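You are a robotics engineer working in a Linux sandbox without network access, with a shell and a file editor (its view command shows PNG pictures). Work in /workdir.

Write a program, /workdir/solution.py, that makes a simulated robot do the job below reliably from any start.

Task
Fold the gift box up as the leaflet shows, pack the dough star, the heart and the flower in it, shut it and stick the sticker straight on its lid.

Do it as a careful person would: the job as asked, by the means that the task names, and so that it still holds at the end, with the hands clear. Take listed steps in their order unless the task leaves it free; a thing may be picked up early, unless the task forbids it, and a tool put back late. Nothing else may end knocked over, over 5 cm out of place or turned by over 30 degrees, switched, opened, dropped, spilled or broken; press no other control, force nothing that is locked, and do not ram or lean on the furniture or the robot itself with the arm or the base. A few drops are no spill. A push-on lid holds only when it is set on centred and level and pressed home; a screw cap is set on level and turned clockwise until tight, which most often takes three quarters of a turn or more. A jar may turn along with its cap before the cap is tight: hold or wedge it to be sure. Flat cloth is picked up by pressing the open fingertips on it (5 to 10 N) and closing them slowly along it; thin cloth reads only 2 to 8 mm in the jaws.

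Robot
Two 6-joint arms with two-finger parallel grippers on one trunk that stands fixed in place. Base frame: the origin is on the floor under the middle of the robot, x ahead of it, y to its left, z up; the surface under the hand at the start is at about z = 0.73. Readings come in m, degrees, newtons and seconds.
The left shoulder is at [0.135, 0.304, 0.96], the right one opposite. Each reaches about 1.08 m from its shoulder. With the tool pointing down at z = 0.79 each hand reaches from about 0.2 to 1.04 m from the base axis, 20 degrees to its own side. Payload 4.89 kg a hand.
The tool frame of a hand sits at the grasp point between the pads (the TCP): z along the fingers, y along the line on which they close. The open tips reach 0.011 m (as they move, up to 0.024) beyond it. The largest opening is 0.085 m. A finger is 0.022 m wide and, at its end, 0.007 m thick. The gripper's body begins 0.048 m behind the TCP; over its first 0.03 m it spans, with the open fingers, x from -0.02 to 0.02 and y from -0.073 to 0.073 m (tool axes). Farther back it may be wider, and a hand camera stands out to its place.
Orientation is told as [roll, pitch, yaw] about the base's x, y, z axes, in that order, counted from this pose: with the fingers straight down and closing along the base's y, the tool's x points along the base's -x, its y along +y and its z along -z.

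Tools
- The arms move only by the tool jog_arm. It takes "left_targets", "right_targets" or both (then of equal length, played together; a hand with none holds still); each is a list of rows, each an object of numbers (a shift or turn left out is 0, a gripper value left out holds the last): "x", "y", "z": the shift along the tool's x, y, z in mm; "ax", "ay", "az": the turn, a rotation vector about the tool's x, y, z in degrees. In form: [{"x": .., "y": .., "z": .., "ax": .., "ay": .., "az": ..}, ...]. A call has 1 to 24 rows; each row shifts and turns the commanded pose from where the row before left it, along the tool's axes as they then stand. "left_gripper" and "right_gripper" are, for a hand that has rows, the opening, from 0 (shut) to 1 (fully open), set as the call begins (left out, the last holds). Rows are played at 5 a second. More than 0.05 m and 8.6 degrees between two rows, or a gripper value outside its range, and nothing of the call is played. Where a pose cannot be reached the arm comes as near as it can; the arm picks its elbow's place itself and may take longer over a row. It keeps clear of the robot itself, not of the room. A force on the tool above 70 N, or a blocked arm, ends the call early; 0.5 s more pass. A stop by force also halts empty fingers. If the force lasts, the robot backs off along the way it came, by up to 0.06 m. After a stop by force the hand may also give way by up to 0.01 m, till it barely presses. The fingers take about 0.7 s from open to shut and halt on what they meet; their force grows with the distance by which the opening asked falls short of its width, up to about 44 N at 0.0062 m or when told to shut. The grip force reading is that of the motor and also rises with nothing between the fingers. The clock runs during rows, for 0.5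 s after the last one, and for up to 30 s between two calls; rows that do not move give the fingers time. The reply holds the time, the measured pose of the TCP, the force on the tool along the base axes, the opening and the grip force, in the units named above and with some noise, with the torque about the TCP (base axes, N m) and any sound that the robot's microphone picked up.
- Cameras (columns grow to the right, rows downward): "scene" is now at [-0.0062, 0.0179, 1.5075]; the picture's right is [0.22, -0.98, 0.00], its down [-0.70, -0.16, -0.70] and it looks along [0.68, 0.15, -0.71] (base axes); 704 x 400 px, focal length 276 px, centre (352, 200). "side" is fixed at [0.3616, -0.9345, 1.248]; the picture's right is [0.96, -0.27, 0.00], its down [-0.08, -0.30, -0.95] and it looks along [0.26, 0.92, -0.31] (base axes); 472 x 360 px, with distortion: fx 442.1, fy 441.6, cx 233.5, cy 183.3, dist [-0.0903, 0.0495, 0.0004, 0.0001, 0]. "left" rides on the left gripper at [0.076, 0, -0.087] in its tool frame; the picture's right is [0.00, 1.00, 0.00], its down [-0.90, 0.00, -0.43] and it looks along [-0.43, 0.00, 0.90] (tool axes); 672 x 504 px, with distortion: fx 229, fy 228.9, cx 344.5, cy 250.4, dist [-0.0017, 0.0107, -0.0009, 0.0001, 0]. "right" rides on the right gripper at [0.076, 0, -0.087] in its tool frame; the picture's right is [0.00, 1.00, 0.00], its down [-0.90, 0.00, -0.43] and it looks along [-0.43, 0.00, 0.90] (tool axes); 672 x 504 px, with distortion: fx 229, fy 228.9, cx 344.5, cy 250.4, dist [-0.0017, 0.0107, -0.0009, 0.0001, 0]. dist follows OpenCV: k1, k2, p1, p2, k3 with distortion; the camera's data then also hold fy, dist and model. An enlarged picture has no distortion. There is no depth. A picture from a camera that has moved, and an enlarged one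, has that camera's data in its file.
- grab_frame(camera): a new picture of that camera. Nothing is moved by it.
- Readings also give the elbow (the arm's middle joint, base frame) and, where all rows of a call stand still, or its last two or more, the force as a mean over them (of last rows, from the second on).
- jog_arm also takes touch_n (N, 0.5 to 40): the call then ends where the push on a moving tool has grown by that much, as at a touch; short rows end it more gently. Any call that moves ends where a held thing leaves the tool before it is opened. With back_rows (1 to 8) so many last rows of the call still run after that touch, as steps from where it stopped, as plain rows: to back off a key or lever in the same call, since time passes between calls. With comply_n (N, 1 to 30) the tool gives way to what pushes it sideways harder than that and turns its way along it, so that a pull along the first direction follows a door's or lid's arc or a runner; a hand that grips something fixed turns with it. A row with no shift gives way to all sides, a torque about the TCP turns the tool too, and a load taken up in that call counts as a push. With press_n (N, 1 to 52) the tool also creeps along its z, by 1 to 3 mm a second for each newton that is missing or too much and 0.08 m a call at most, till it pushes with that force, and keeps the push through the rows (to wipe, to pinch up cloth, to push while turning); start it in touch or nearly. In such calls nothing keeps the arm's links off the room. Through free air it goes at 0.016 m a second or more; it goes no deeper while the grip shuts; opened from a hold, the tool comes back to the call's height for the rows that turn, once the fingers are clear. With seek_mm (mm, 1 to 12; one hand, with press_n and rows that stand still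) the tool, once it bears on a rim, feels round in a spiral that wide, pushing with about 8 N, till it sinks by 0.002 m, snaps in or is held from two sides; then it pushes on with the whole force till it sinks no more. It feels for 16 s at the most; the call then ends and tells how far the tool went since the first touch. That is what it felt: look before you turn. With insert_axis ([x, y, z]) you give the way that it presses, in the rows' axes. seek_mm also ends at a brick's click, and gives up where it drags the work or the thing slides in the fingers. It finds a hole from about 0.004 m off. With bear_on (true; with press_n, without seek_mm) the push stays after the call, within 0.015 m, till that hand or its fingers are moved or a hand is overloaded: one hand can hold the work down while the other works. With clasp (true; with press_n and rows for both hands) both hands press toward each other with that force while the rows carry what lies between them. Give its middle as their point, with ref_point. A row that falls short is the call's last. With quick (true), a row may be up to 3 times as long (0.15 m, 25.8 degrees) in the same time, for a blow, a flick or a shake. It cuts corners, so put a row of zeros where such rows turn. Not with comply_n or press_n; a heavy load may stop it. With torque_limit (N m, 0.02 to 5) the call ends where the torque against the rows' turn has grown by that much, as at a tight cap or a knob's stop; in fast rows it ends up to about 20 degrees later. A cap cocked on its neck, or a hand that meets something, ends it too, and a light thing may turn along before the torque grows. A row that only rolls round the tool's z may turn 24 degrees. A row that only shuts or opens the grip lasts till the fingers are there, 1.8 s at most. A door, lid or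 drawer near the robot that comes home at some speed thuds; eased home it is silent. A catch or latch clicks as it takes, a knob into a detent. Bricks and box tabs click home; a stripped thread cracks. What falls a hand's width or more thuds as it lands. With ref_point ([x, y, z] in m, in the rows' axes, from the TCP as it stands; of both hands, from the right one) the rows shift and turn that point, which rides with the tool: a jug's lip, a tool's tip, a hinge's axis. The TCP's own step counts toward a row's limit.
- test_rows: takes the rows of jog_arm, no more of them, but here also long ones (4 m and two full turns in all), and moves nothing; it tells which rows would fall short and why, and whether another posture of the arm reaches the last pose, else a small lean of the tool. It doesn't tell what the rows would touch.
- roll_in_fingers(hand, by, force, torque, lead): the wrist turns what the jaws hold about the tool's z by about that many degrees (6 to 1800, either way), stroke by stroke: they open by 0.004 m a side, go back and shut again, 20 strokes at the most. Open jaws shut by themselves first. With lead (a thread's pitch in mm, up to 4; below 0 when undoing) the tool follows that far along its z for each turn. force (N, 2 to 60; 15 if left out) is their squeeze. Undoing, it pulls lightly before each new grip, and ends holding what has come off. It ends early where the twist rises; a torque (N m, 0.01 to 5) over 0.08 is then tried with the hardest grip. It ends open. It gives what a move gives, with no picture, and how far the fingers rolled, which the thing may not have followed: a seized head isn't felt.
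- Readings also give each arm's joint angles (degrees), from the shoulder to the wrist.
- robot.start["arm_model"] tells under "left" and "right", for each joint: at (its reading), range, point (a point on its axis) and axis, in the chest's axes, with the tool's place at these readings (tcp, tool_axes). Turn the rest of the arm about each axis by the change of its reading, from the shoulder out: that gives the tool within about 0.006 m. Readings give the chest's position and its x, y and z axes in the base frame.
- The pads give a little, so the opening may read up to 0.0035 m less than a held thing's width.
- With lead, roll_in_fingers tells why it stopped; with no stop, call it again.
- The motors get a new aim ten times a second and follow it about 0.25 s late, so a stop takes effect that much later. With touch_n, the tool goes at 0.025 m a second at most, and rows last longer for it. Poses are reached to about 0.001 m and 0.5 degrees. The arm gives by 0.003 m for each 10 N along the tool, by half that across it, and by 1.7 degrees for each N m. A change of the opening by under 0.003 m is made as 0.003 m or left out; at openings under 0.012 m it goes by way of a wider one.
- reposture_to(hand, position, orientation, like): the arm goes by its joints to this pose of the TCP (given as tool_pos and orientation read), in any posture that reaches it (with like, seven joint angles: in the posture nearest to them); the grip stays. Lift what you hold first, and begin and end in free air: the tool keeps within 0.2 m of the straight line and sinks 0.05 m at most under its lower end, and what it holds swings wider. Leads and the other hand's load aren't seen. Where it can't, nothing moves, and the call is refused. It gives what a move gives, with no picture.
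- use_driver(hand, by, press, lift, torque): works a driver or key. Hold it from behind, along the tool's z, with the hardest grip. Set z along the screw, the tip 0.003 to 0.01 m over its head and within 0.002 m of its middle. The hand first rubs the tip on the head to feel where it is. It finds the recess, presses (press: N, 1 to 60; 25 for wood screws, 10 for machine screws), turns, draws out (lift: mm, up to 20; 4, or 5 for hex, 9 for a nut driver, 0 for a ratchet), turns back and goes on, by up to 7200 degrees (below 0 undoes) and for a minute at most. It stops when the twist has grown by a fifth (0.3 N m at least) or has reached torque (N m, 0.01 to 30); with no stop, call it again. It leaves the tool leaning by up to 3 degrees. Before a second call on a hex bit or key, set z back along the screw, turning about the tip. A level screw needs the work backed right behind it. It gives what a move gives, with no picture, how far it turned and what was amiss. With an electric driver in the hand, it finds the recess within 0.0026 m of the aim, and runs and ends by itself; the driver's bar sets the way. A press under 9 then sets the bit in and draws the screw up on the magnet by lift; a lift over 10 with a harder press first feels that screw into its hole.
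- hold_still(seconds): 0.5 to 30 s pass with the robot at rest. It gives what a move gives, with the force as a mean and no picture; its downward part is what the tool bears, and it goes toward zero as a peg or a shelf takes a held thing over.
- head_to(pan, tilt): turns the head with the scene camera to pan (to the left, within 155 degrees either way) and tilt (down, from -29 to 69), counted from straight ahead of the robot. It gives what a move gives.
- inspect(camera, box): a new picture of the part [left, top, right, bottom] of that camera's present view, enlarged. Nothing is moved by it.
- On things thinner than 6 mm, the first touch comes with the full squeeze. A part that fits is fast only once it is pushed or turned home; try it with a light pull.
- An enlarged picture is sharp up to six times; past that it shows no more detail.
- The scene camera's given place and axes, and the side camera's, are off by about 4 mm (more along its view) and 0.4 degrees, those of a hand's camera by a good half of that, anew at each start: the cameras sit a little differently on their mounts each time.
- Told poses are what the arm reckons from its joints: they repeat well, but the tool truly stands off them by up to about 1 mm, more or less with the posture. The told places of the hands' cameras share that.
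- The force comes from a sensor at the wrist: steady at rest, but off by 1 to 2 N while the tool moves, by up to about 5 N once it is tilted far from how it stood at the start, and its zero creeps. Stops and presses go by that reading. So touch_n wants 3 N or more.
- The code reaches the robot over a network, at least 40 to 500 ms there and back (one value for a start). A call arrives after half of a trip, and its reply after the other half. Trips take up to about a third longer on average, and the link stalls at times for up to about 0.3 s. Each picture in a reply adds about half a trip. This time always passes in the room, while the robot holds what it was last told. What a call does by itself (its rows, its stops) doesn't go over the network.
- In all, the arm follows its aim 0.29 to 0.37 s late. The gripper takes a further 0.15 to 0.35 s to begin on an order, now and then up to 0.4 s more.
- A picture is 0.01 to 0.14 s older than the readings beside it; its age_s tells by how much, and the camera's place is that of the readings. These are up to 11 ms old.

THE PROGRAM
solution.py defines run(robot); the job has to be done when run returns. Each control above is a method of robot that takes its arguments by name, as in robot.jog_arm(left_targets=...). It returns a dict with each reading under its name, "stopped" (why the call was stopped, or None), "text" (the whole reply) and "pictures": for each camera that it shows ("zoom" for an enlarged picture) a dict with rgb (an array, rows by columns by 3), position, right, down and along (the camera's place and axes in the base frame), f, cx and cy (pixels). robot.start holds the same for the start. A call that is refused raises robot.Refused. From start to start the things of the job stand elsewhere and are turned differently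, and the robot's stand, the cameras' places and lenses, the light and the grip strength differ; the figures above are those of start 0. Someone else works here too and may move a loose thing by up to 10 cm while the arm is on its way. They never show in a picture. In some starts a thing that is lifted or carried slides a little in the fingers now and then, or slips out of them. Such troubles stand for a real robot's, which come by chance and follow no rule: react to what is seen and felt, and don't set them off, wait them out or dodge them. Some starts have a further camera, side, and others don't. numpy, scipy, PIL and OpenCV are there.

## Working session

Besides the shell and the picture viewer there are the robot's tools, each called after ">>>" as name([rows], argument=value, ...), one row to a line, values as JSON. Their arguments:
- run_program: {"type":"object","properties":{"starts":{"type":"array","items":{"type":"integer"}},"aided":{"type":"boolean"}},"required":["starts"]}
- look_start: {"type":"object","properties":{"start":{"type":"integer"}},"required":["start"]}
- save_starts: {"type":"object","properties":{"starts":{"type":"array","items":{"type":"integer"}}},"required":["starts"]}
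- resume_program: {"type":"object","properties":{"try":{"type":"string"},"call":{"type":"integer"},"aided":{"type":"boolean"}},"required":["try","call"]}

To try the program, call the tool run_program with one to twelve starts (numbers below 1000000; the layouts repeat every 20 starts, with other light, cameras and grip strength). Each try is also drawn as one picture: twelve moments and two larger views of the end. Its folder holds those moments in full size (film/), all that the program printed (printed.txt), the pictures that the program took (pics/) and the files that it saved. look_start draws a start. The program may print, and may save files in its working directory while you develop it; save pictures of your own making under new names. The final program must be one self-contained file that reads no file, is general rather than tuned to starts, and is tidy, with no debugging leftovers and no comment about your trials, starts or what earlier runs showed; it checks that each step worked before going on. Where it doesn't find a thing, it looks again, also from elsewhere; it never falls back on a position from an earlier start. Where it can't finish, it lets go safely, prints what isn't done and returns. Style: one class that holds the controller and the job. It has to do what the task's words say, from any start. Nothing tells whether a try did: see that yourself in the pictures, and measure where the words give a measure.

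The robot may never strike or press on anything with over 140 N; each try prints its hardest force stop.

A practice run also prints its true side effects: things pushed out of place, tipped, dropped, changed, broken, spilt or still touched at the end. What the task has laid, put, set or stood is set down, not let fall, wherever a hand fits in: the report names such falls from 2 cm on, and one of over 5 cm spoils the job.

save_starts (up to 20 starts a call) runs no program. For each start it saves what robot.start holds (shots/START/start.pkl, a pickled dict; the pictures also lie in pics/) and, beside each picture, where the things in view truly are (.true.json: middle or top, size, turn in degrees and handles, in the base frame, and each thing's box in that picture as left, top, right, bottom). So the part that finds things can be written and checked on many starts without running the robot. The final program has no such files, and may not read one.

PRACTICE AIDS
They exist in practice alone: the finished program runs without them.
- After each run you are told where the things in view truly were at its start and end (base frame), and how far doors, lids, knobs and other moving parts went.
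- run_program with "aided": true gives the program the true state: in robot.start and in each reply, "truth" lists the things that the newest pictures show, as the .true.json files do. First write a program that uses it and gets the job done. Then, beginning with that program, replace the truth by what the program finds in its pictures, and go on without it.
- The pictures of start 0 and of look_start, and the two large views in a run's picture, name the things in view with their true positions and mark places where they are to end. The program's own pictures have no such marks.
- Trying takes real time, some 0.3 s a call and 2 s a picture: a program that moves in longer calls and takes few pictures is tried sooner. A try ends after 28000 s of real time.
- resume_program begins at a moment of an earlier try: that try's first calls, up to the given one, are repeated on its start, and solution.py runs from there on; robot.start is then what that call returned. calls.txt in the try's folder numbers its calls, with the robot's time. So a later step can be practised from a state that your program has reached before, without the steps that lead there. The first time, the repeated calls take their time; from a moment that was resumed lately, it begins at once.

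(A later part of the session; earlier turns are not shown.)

View /workdir/my/a.png

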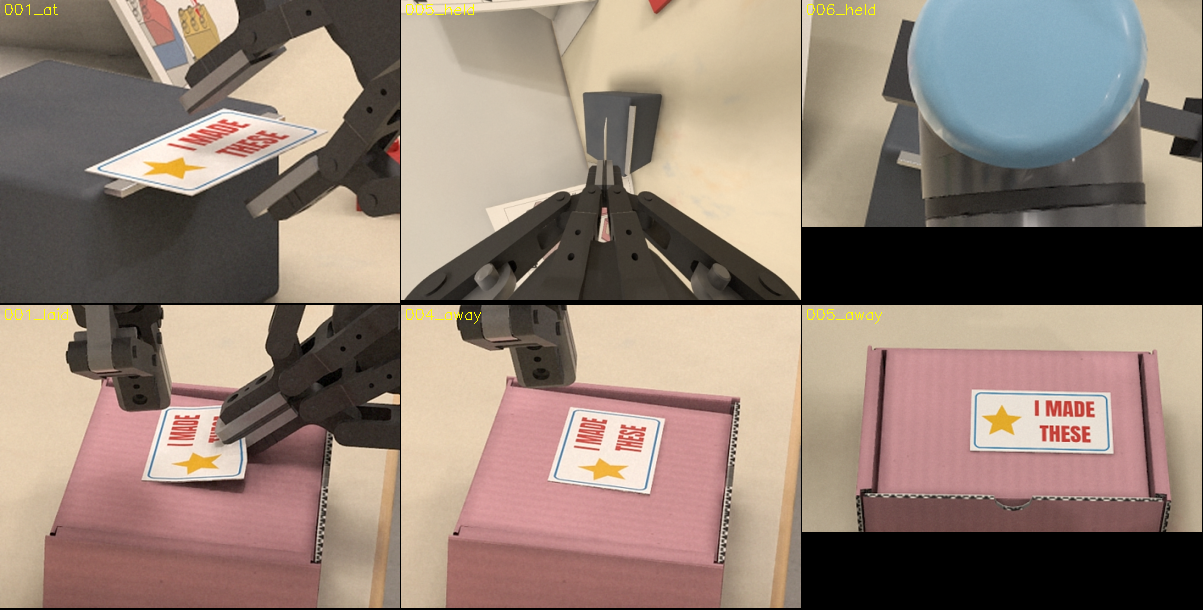

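```bash
cd /workdir; wc -l my/*.py my/mk my/l
```

```text
    66 my/dev.py
    29 my/e1.py
    20 my/e2.py
    14 my/e3.py
    20 my/geo.py
    33 my/kin.py
   101 my/lib.py
    16 my/map.py
    22 my/mont.py
    25 my/ortho.py
   141 my/p1.py
   119 my/p2.py
   190 my/p3.py
    85 my/p3b.py
   117 my/p4.py
   254 my/p5.py
    20 my/show.py
   906 my/sol.py
   262 my/st.py
    19 my/t1.py
    11 my/t2.py
    41 my/v1.py
     8 my/v2.py
    10 my/v3.py
    21 my/v4.py
    13 my/v5.py
     9 my/v6.py
    27 my/x.py
    13 my/mk
     4 my/l
  2616 total
```

```bash
cd /workdir; cat my/p1.py my/p2.py
```

```text
"""Fold a gift box from its flat blank, pack three dough shapes, shut it and stick the sticker on.

Lengths are in millimetres and angles in degrees. A pose is a pair (point, rotation matrix).
The box frame sits under the middle of the box's base: x to the right, y toward the lid, z up.
"""
import re

import cv2
import numpy as np
from scipy.spatial.transform import Rotation

HANDS = ('left', 'right')
SIDE = {'left': -1, 'right': 1}
OTHER = {'left': 'right', 'right': 'left'}

FULL_OPENING = 85.0
TIP = 24.0                      # the shut fingertips reach this far beyond the TCP
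FINGERTIP = np.array([(x, y * width, z) for x in (-11, 11) for y in (-1, 1) for width, z in ((7, 0), (12.5, -6))])
HAND_HULL = np.array([(x, side * width, z) for side in (-1, 1) for x, width, z in (
    (-12, 40, 0), (12, 40, 0), (-20, 73, -75), (20, 73, -75), (95, 25, -100), (-55, 25, -120), (-65, 65, -300), (65, 65, -300))])
ARM_BASE = {'left': (60, 420), 'right': (60, -420)}
ARM_REACH = 890                 # from the arm's base axis, with the tool pointing down

TABLE_HEIGHT = 730.0            # roughly; it is felt before the work begins
FEEDER_HEIGHT = 75.0
CARD = 3.0
HALF_DEPTH = 56.5               # from the base's middle to the front and the back crease
LID_HINGE = (57.5, 56.5)        # y and z, once the back wall stands
LID_LENGTH = 109.5
EDGE_GAP = 76                   # base's middle behind the table's edge: the front wall overhangs
LEAST_EAR = 80
BLANK_MIDDLE = (0, 55, 0)
PRESS_SPOTS = np.array([(side * x, y, 0) for side in (-1, 1) for x, y in (
    (55, -84), (55, 0), (115, -30), (115, 30), (175, -25), (175, 25), (55, 84), (45, 140), (45, 195), (35, 245))])
FINGER_ROOM = [[(-215, -20), (215, -20), (215, 20), (-215, 20)]]
HAND_ROOM = [[(0, -110), (230, -110), (230, 115), (0, 115)], [(0, -25), (300, -25), (300, 25), (0, 25)]]

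# Each panel: parent, anticlockwise outline that starts and ends on its crease, indices of its cut edges.
PANELS = {
    'base': (None, [(-88, -56.5), (88, -56.5), (88, 56.5), (-88, 56.5)], ()),
    'front': ('base', [(-85, -56.5), (-85, -111.5), (85, -111.5), (85, -56.5)], (1,)),
    'back': ('base', [(85, 56.5), (85, 111.5), (-85, 111.5), (-85, 56.5)], ()),
    'lid': ('back', [(77.5, 111.5), (77.5, 221), (-77.5, 221), (-77.5, 111.5)], ()),
    'tuck': ('lid', [(72.5, 221), (72.5, 248), (69.5, 259), (61.5, 268), (50.5, 271), (-50.5, 271), (-61.5, 268),
                     (-69.5, 259), (-72.5, 248), (-72.5, 221)], range(9)),
    'right front ear': ('front', [(85, -110), (112, -107), (137.5, -93.5), (137.5, -63), (134, -59.5), (85, -59.5)],
                        range(5)),
    'right back ear': ('back', [(85, 59.5), (134, 59.5), (137.5, 63), (137.5, 93.5), (112, 107), (85, 110)], range(5)),
    'right wall': ('base', [(88, -57.5), (143, -57.5), (143, 57.5), (88, 57.5)], (0, 2)),
    'right rim': ('right wall', [(143, -55), (150, -55), (150, 55), (143, 55)], (0, 2)),
    'right lining': ('right rim', [(150, -54), (204, -51), (204, 51), (150, 54)], range(3)),
    'right wing': ('lid', [(77.5, 114), (95, 122), (106, 133), (116.5, 148), (123.5, 162), (123.5, 200), (77.5, 216)],
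                   range(6)),
}
PANELS.update({name.replace('right', 'left'): (parent.replace('right', 'left'), [(-x, y) for x, y in outline[::-1]], cuts)
               for name, (parent, outline, cuts) in PANELS.items() if name.startswith('right')})
BLANK = [outline for _, outline, _ in PANELS.values()]


def vector(*values):
    return np.array(values, float)


def cos_sin(degrees):
    return np.cos(np.radians(degrees)), np.sin(np.radians(degrees))


def turned(axis, degrees):
    """Rotation matrix about 'x', 'y', 'z' or a vector."""
    axis = np.eye(3)['xyz'.index(axis)] if isinstance(axis, str) else axis / np.linalg.norm(axis)
    return Rotation.from_rotvec(axis * np.radians(degrees)).as_matrix()


def wrapped(degrees):
    return (degrees + 180) % 360 - 180


def heading(rotation):
    return np.degrees(np.arctan2(rotation[1, 0], rotation[0, 0]))


def outof(frame, points):
    """Points given in a frame, expressed in that frame's parent."""
    return np.asarray(points, float) @ frame[1].T + frame[0]


def into(frame, points):
    return (np.asarray(points, float) - frame[0]) @ frame[1]


def compose(frame, pose):
    return outof(frame, pose[0]), frame[1] @ pose[1]


def flat(outline, z=0.0):
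    return np.column_stack([outline, np.full(len(outline), z)])


def unit(direction):
    return direction / np.linalg.norm(direction)


def tool(right=0.0, back=0.0, closing=(-1, 0, 0)):
    """Tool orientation in the box frame, with the hand leaning by so many degrees toward +x and toward +y."""
    along = -unit(vector(np.tan(np.radians(right)), np.tan(np.radians(back)), 1))
    across = unit(vector(*closing) - along * (along @ closing))
    return np.column_stack([np.cross(across, along), across, along])


def crosswise(hand, outward, back=0.0):
    """Tool orientation with the fingers closing along y and the hand's camera on the outer side."""
    return tool(SIDE[hand] * outward, back, (0, -SIDE[hand], 0))


def raised(pose, height):
    return pose[0] + (0, 0, height), pose[1]


def backed(pose, distance):
    return pose[0] - pose[1][:, 2] * distance, pose[1]


def twist(start, end):
    return Rotation.from_matrix(start[1].T @ end[1]).as_rotvec()


def between(start, end, share):
    return start[0] + share * (end[0] - start[0]), start[1] @ Rotation.from_rotvec(share * twist(start, end)).as_matrix()


def row_between(start, end):
    shift = into(backed(start, TIP), backed(end, TIP)[0])
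    return dict(zip(('x', 'y', 'z', 'ax', 'ay', 'az'), map(float, [*shift, *np.degrees(twist(start, end))])))


def square(size):
    return np.ones((size, size), 'u1')


def polar_outline(radii, angles):
    return np.column_stack(cos_sin(np.asarray(angles, float))) * np.asarray(radii, float)[:, None]


class GiftBoxJob:
    """The controller of the two arms, and the job that it does with them."""

    def __init__(self, robot):
        self.robot = robot
        self.reading = robot.start
        self.aim = {hand: self.pose(hand) for hand in HANDS}
        self.holder = None
        self.frames = {}
        self.table_colour = {}
        self.scene_correction = np.zeros(3), np.eye(3)
        self.box = {**dict.fromkeys([*PANELS, 'y', 'pitch', 'roll', 'rock'], 0.0), 'x': 700.0, 'z': TABLE_HEIGHT, 'yaw': -90.0}
        self.edge = None
        self.low_things = self.tall_things = None

    # ------------------------------------------------------------------ moving the hands

    def call(self, control, **arguments):
        reply = getattr(self.robot, control)(**arguments)
        if 'left_tool_pos' in reply:
            self.reading = reply
        return reply

    def pose(self, hand):
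        """The measured pose of the place that the fingertips have when they are shut."""
        rotation = Rotation.from_euler('xyz', self.reading[hand + '_orientation'], degrees=True).as_matrix() * (-1, 1, -1)
        return backed((1000 * np.array(self.reading[hand + '_tool_pos']), rotation), -TIP)

    def lifting_force(self, hand):
        return self.reading[hand + '_ft_force'][2]

    def opening(self, hand):
        return 1000 * self.reading[hand + '_opening']

    @property
    def frame(self):
        return self.frame_of(self.box)

    def at(self, x, y, z, rotation):
        return compose(self.frame, (vector(x, y, z), rotation))

    def touching(self, point, normal, rotation, gap=CARD / 2):
        """The pose in which the shut fingertips bear on a face of the box through that point."""
        normal = vector(*normal)
        return self.at(*(point + normal * (gap - (FINGERTIP @ rotation.T @ normal).min())), rotation)

    def tracks(self, paths, step):
        """The paths cut into rows, so that both hands pass their poses together."""
        tracks = {hand: [self.aim[hand]] for hand in paths}
        for leg in range(max(map(len, paths.values()))):
            ends = {hand: (tracks[hand][-1], path[min(leg, len(path) - 1)]) for hand, path in paths.items()}
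            count = max(max(np.linalg.norm(end[0] - start[0]) / step, np.degrees(np.linalg.norm(twist(start, end))) / 8)
                        for start, end in ends.values())
            count = max(1, int(np.ceil(count - 1e-3)))
            for hand, (start, end) in ends.items():
                tracks[hand] += [between(start, end, (k + 1) / count) for k in range(count)]
        return tracks

    def move(self, paths, openings=None, step=45, wait=0, **options):
        """Lead one hand or both through their poses. Returns the text of the replies."""
        paths = {hand: [*path, *path[-1:] * wait] for hand, path in paths.items()}
        grips = {hand + '_gripper': opening / FULL_OPENING for hand, opening in (openings or {}).items()}
        text = ''
        while all(paths.values()):
            tracks = self.tracks(paths, step)
            rows = {hand + '_targets': list(map(row_between, track[:24], track[1:])) for hand, track in tracks.items()}
            reply = self.call('jog_arm', **rows, **grips, **options)
            text += reply['text']
            played = 24
            for hand, track in tracks.items():
                self.aim[hand] = self.pose(hand) if reply['stopped'] or 'short by' in reply['text'] else track[:25][-1]
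            if reply['stopped']:
                if 'left the tool' in reply['stopped']:
                    played = int(re.search(r'\d+|$', reply['stopped']).group() or 1) - 1
                elif 'touch_n' in options:
                    break
                else:
                    raise RuntimeError(f"a hand was stopped ({reply['stopped']})")
            paths = {hand: track[played + 1:] for hand, track in tracks.items()}
            grips = {}
        return text

    def go(self, hand, *poses, opening=None, **options):
        return self.move({hand: poses}, None if opening is None else {hand: opening}, **options)

    def grip(self, hand, opening):
        self.go(hand, self.aim[hand], opening=opening, wait=4)

    def bear_down(self, hand, force):
        """Press straight down, and keep pressing while the other hand works."""
        down = [float(v) for v in -self.aim[hand][1][2]]
        self.call('jog_arm', **{hand + '_targets': [{'x': 0.0}] * 8}, press_n=force, bear_on=True, insert_axis=down)
        self.aim[hand] = self.pose(hand)

    def lift_off(self, hand, height=30):
        self.go(hand, raised(self.pose(hand), height), wait=1)
        self.aim[hand] = self.pose(hand)

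    def beside(self, hand):
        """Where a hand waits next to the box, out of the head camera's view of it."""
        return self.at(SIDE[hand] * 260, -40, 190, tool(SIDE[hand] * 10))

    def stand_aside(self):
        """Take both hands out of the head camera's view of the table."""
        aside = {hand: (vector(480, -SIDE[hand] * 580, self.box['z'] + 300), np.diag([-1.0, 1, -1])) for hand in HANDS}
        self.move({hand: [raised(self.aim[hand], max(0, self.box['z'] + 170 - self.aim[hand][0][2])), aside[hand]]
                   for hand in HANDS}, dict.fromkeys(HANDS, 0), wait=1)
        self.aim = {hand: self.pose(hand) for hand in HANDS}

    def let_go(self):
        """Open both hands where they are, draw them back along the fingers and take them aside."""
        self.holder = None
        self.aim = {hand: self.pose(hand) for hand in HANDS}
        self.move({hand: [self.aim[hand]] for hand in HANDS},
                  {hand: min(self.opening(hand) + 15, FULL_OPENING) for hand in HANDS}, wait=4)
        self.move({hand: [backed(self.aim[hand], 90)] for hand in HANDS}, step=15)
        self.stand_aside()
```

```bash
cd /workdir; cat my/p3.py my/p3b.py
```

```text
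    # ------------------------------------------------------------------ pictures

    def view(self, camera, picture):
        """A picture with its camera's pose; the scene camera's pose is corrected by the calibration."""
        pose = 1000 * np.array(picture['position']), np.array([picture[k] for k in ('right', 'down', 'along')]).T
        if camera == 'scene':
            pose = compose(self.scene_correction, pose)
        return dict(picture, camera=camera, pose=pose)

    def grab(self, camera):
        view = self.view(camera, self.call('grab_frame', camera=camera)['pictures'][camera])
        self.frames[camera] = view
        if camera not in self.table_colour:
            around = np.mgrid[-80:171:10, -480:481:10].reshape(2, -1).T + (self.box['x'], self.box['y'])
            logs = np.log(self.sample(view, view['rgb'], flat(around, self.box['z'])[None])[0] + 4.0)
            logs = logs[logs[:, 1] > np.percentile(logs[:, 1], 90) - 0.5]
            pinkness = logs @ (1, -2, 1)
            self.table_colour[camera] = np.median(logs[pinkness < np.percentile(pinkness, 25) + 0.15], axis=0)
        return view

    def zoom(self, camera, points, margin):
        """An enlarged picture of the part of the camera's last frame that shows these points."""
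        frame = self.frames[camera]
        pixels = self.project(frame, points)
        margin *= frame['f'] / into(frame['pose'], points)[:, 2].min()
        size = np.array(frame['rgb'].shape[1::-1])
        low = np.clip(pixels.min(axis=0) - margin, 0, size - 40)
        high = np.clip(pixels.max(axis=0) + margin, low + 40, size)
        box = [int(v) for v in (*low, *high)]
        return self.view(camera, self.call('inspect', camera=camera, box=box)['pictures']['zoom'])

    @staticmethod
    def project(view, points):
        seen = into(view['pose'], points)
        depth = np.maximum(seen[..., 2], 10)
        x, y = seen[..., 0] / depth, seen[..., 1] / depth
        if view.get('dist') is not None:
            k1, k2, p1, p2, k3 = view['dist']
            r2 = np.minimum(x * x + y * y, 4)
            gain = 1 + r2 * (k1 + r2 * (k2 + r2 * k3))
            x, y = x * gain + 2 * p1 * x * y + p2 * (r2 + 2 * x * x), y * gain + 2 * p2 * x * y + p1 * (r2 + 2 * y * y)
        return np.stack([view['cx'] + view['f'] * x, view['cy'] + view.get('fy', view['f']) * y], axis=-1)

    def sample(self, view, image, points):
        return cv2.remap(image, self.project(view, points).astype('f4'), None, cv2.INTER_LINEAR)

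    def plan_view(self, view, image, frame, reach, cell):
        """The image laid onto the plane z = 0 of a frame: columns along x, rows along y, the origin in the middle."""
        steps = np.arange(-int(reach / cell), int(reach / cell) + 1) * cell
        x, y = np.meshgrid(steps, steps)
        return self.sample(view, image, outof(frame, np.stack([x, y, 0 * x], axis=-1)))

    def tints(self, view):
        """Redness, blueness and lightness of each pixel, as logarithms relative to the table top."""
        logs = np.log(cv2.GaussianBlur(view['rgb'].astype('f4'), (0, 0), 0.6) + 4)
        red, green, blue = cv2.split(logs - self.table_colour[view['camera']].astype('f4'))
        return red - green, blue - green, green

    def card_and_table(self, view):
        """How much each pixel looks like the pink card (0 to 1), and which pixels show the bare table."""
        red, blue, light = self.tints(view)
        card = np.clip(np.minimum((red + 0.7 * blue - 0.08) / 0.25, (red - 0.04) / 0.16), 0, 1) * (light > -2)
        table = (np.hypot(red, blue) < 0.15) & (light > -0.9)
        return card.astype('f4'), table

    def darkness(self, view):
        """1 where a pixel is as black as the sticker's feeder."""
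        red, blue, light = self.tints(view)
        return ((light < -0.9) & (red < 0.3)).astype('f4')

    def robot_mask(self, view):
        """The pixels that a hand or a forearm may cover."""
        mask = np.zeros(view['rgb'].shape[:2], 'u1')
        for hand in HANDS:
            pose = self.pose(hand)
            joints = np.array([backed(pose, 280)[0], 1000 * np.array(self.reading[hand + '_elbow'])])
            for points in (outof(pose, HAND_HULL), (joints[:, None] + 90 * np.vstack([np.eye(3), -np.eye(3)])).reshape(-1, 3)):
                if hand != view['camera'] and into(view['pose'], points)[:, 2].min() > 30:
                    cv2.fillConvexPoly(mask, cv2.convexHull(np.int32(self.project(view, points))), 1)
        return mask

    def match(self, view, likeness, frame, faces, turns, reach, cell):
        """Where, within reach of a frame's origin, a body stands best on that frame's plane.

        Returns the quality (1 for a perfect silhouette) and the body's pose.
        """
        eye = into(frame, view['pose'][0])
        shadows = [[(eye + (face @ turned('z', turn).T - eye) * eye[2] / (eye[2] - face[:, 2:]))[:, :2] for face in faces]
                   for turn in turns]
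        half = int(max(np.abs(np.vstack(shadow)).max() for shadow in shadows) / cell) + 10
        plan = self.plan_view(view, likeness, frame, reach + half * cell, cell)
        best = (-np.inf, None)
        for turn, shadow in zip(turns, shadows):
            fine = np.zeros((4 * (2 * half + 1),) * 2, 'f4')
            for polygon in shadow:
                cv2.fillPoly(fine, [np.int32((polygon / cell + half) * 4 + 2)], 1)
            body = cv2.resize(fine, None, fx=0.25, fy=0.25, interpolation=cv2.INTER_AREA)
            kernel = (2 * body - cv2.dilate(body, square(15))) / body.sum()
            scores = cv2.matchTemplate(plan, kernel, cv2.TM_CCORR)
            _, quality, _, place = cv2.minMaxLoc(scores)
            if quality > best[0]:
                shift = (np.array(place) - (len(scores) - 1) / 2) * cell
                best = quality, compose(frame, (vector(*shift, 0), turned('z', turn)))
        return best

    # ------------------------------------------------------------------ seeing the box

    @staticmethod
    def frame_of(box):
        return (vector(box['x'], box['y'], box['z']),
                Rotation.from_euler('xyz', [box['pitch'], box['roll'], box['yaw']], degrees=True).as_matrix())

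    @staticmethod
    def panel_poses(box, frame):
        """The pose of each panel. 'rock' tips the base up round the back crease, when the lid's end lies flat."""
        poses = {}
        for name, (parent, outline, _) in PANELS.items():
            if name == 'base':
                start, end, angle = *flat(outline[2:], CARD / 2), box['rock']
            else:
                start, end, angle = *flat([outline[0], outline[-1]], CARD / 2), box[name]
            fold = turned(end - start if name == 'base' else start - end, angle)
            poses[name] = compose(frame if name in ('base', 'back') else poses[parent], (start - fold @ start, fold))
        return poses

    def box_faces(self, frame):
        return [outof(pose, flat(PANELS[name][1], CARD)) for name, pose in self.panel_poses(self.box, frame).items()]

    def draw_box(self, view, box):
        """The card as the view should show it: 1 on its faces, 0 on its cut edges and beside it."""
        height, width = view['rgb'].shape[:2]
        image = np.zeros((2 * height, 2 * width), 'u1')
        eye = view['pose'][0]
        panels = []
        for name, pose in self.panel_poses(box, self.frame_of(box)).items():
            _, outline, cuts = PANELS[name]
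            if not (name.endswith('ear') and box[name.split()[0] + ' rim'] > 45):
                near = CARD * (into(pose, eye)[2] > CARD / 2)
                faces = outof(pose, [flat(outline, near), flat(outline, CARD - near)])
                panels.append((np.linalg.norm(faces.mean(axis=(0, 1)) - eye), faces, cuts))
        for distance, faces, cuts in sorted(panels, key=lambda panel: -panel[0]):
            near, far = np.int32(self.project(view, faces) * 32 + 8)
            cv2.line(image, (near[0] + far[0]) // 2, (near[-1] + far[-1]) // 2, 255,
                     max(1, int(2 * CARD * view['f'] / distance) - 1), shift=4)
            for i in cuts:
                cv2.fillConvexPoly(image, np.array([near[i], near[i + 1], far[i + 1], far[i]]), 0, shift=4)
            cv2.fillConvexPoly(image, near, 255, shift=4)
        return cv2.resize(image, (width, height), interpolation=cv2.INTER_AREA).astype('f4') / 255

    def fit_box(self, view, box, spreads, scans=None):
        """Fit the model of the box to a view.

        spreads names the values that may change, with their uncertainty; scans lists, for creases that may be
        far off, the range of angles to try. Returns the fitted values and the share of the model's outline that is seen.
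        """
        box, prior = dict(box), dict(box)
        card, table = self.card_and_table(view)
        scale = view['f'] / np.linalg.norm(self.frame_of(box)[0] - view['pose'][0])
        brush = square(int(4 * scale) * 2 + 1)
        hidden = cv2.dilate(self.robot_mask(view), brush) & ~table & ((card < 0.5) | (self.tints(view)[2] < -1.2))
        hidden = cv2.dilate(cv2.morphologyEx(hidden, cv2.MORPH_OPEN, brush), square(3))
        cut_edges = cv2.morphologyEx(card, cv2.MORPH_BLACKHAT, brush)
        evidence = cv2.GaussianBlur((2 * card - 1 - 3 * cut_edges) * (hidden == 0), (0, 0), scale)
        for blur, stride in ((5, 6), (5, 6), (2.5, 0), (2.5, 0), (1.2, 0), (1.2, 2), (0.8, 0)):
            if stride:
                for name, (low, high) in (scans or {}).items():
                    angles = np.arange(low, high + 1, stride)
                    scores = [np.vdot(self.draw_box(view, {**box, name: a}), evidence) for a in angles]
                    box[name] = prior[name] = float(angles[np.argmax(scores)])

            def soft(image):
                return cv2.GaussianBlur(image, (0, 0), blur * scale)

            drawn = self.draw_box(view, box)
            slopes = [soft((self.draw_box(view, {**box, name: box[name] + step})
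                            - self.draw_box(view, {**box, name: box[name] - step})) * (hidden == 0)) / (2 * step)
                      for name in spreads for step in [blur * (0.6 if name in 'x y z' else 0.3)]]
            slopes.append(soft(cv2.morphologyEx(drawn, cv2.MORPH_GRADIENT, square(3)) * (hidden == 0)))
            jacobian = np.array([slope.ravel() for slope in slopes]) * (0.2 * np.sqrt(blur) / scale)
            error = soft((card - drawn) * (hidden == 0)).ravel() * (0.2 * np.sqrt(blur) / scale)
            weights = 1 / np.array([*spreads.values(), 10.0]) ** 2
            offsets = np.array([prior[name] - box[name] for name in spreads] + [0])
            change = np.linalg.solve(jacobian @ jacobian.T + np.diag(weights), jacobian @ error + weights * offsets)
            for name, amount in zip(spreads, change):
                box[name] += amount
        drawn = self.draw_box(view, box)
        band = cv2.morphologyEx(np.uint8(drawn > 0.5), cv2.MORPH_GRADIENT, brush) > hidden
        inside, outside = band & (drawn > 0.9), band & (drawn < 0.1)
        return box, (card[inside].sum() / (inside.sum() + 100) - card[outside].sum() / (outside.sum() + 1))

    def find_box(self, view, frame, turns, reach):
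        """Search a view for the box as it is folded by now."""
        faces = self.box_faces((np.zeros(3), np.eye(3)))
        quality, found = self.match(view, self.card_and_table(view)[0], frame, faces, turns, reach, 5)
        if quality > 0.45:
            self.box.update(x=found[0][0], y=found[0][1], yaw=heading(found[1]))
        return quality > 0.45

    def look_at_box(self, creases=()):
        """Measure where the box stands and how far its loose creases are folded; the named ones may be at any angle."""
        if min(self.box['left lining'], self.box['right lining']) > 45:
            loose = ['lid', 'tuck', 'left wing', 'right wing']
        else:
            loose = [name for name in ('front', 'back', 'left wall', 'right wall') if self.box[name] > 8]
        ranges = {name: (self.box[name] - 12, self.box[name] + 12) for name in loose}
        ranges.update({name: (0, 36) if name == 'rock' else (-30, 120) for name in creases})
        spreads = {'x': 10, 'y': 10, 'yaw': 5, **dict.fromkeys(ranges, 5)}
        for attempt in range(3):
            view = self.zoom('scene', np.vstack(self.box_faces(self.frame)), 30)
            box, quality = self.fit_box(view, self.box, spreads, ranges)
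            if quality > 0.5:
                self.box = box
                return view
            if attempt:
                self.let_go()
            self.find_box(self.grab('scene'), self.frame, range(-60, 61, 4), 200)
        raise RuntimeError('the box is not to be seen')

    # ------------------------------------------------------------------ the table

    def survey(self):
        """Find the table's front edge, the blank, and how much room the other things leave."""
        self.stand_aside()
        view = self.grab('scene')
        table_top = vector(700, 0, self.box['z']), turned('z', -90)
        if not self.find_box(view, table_top, range(0, 360, 4), 380):
            raise RuntimeError('the blank is not to be seen')
        self.look_at_box()
        self.find_edge(view, table_top)
        self.map_obstacles(view)

    def find_edge(self, view, table_top):
        """The edge is the line along which the light table top ends toward the robot."""
        _, blue, light = self.tints(view)
        table = self.plan_view(view, self.card_and_table(view)[1].astype('f4'), table_top, 500, 2)
        brightness = self.plan_view(view, np.exp(blue + light), table_top, 500, 2)
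        step = np.maximum(np.roll(brightness, -2, axis=0) - np.roll(brightness, 2, axis=0), 0) * np.roll(table, -6, axis=0)
        columns, rows = np.arange(-250, 251), np.arange(30, 260)
        best = 0
        for slant in np.arange(-12, 12.1, 0.25):
            lines = np.int32(rows[:, None] + 0.5 + columns * np.tan(np.radians(slant)))
            scores = step[np.clip(lines, 3, 490), columns + 250].mean(axis=1)
            if scores.max() > best:
                best = scores.max()
                self.edge = compose(table_top, (vector(0, 2 * (rows[scores.argmax()] - 250), 0), turned('z', slant)))
        if best < 0.1:
            raise RuntimeError("the table's edge is not to be seen")

    def map_obstacles(self, view):
        """Outline points, in the edge's frame, of all other things on the table and of the tall feeder."""
        things = ~self.card_and_table(view)[1] & (cv2.dilate(self.draw_box(view, self.box), square(5)) == 0)
        low = np.uint8(self.plan_view(view, things.astype('f4'), self.edge, 600, 4) > 0.5)
        dark = self.darkness(view)
        foot, top = (cv2.morphologyEx(np.uint8(self.plan_view(view, dark, raised(self.edge, z), 600, 4) > 0.5),
                                      cv2.MORPH_CLOSE, square(23)) for z in (0, FEEDER_HEIGHT))
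        outlines = []
        for mask, size in ((low, 4), (foot & top, 13)):
            mask[:155] = 0
            mask &= cv2.dilate(cv2.morphologyEx(mask, cv2.MORPH_OPEN, square(size)), square(size | 1))
            contours = cv2.findContours(mask, cv2.RETR_EXTERNAL, cv2.CHAIN_APPROX_NONE)[0]
            outlines.append(4.0 * (np.vstack([[(150, 300)], *(contour[::2, 0] for contour in contours)]) - 150))
        self.low_things, self.tall_things = outlines

    @staticmethod
    def crowding(zone, things, places, margin=35):
        """A cost for each place of the blank, which grows as things come near to a zone round it or into that zone."""
        mask = np.zeros((301, 301), 'u1')
        for polygon in zone:
            cv2.fillPoly(mask, [np.int32(np.subtract(polygon, BLANK_MIDDLE[:2]) / 4 + 150.5)], 1)
        room = 4 * (cv2.distanceTransform(1 - mask, cv2.DIST_L2, 5) - cv2.distanceTransform(mask, cv2.DIST_L2, 5))
        x, y = things[:, 0] - places[..., :1], things[:, 1] - places[..., 1:2]
        cos, sin = cos_sin(places[..., 2:])
        columns, rows = (np.clip(np.int32(values / 4 + 150.5), 0, 300) for values in (cos * x + sin * y, cos * y - sin * x))
        return np.maximum(1 - room[rows, columns].min(axis=-1) / margin, 0) ** 2
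```

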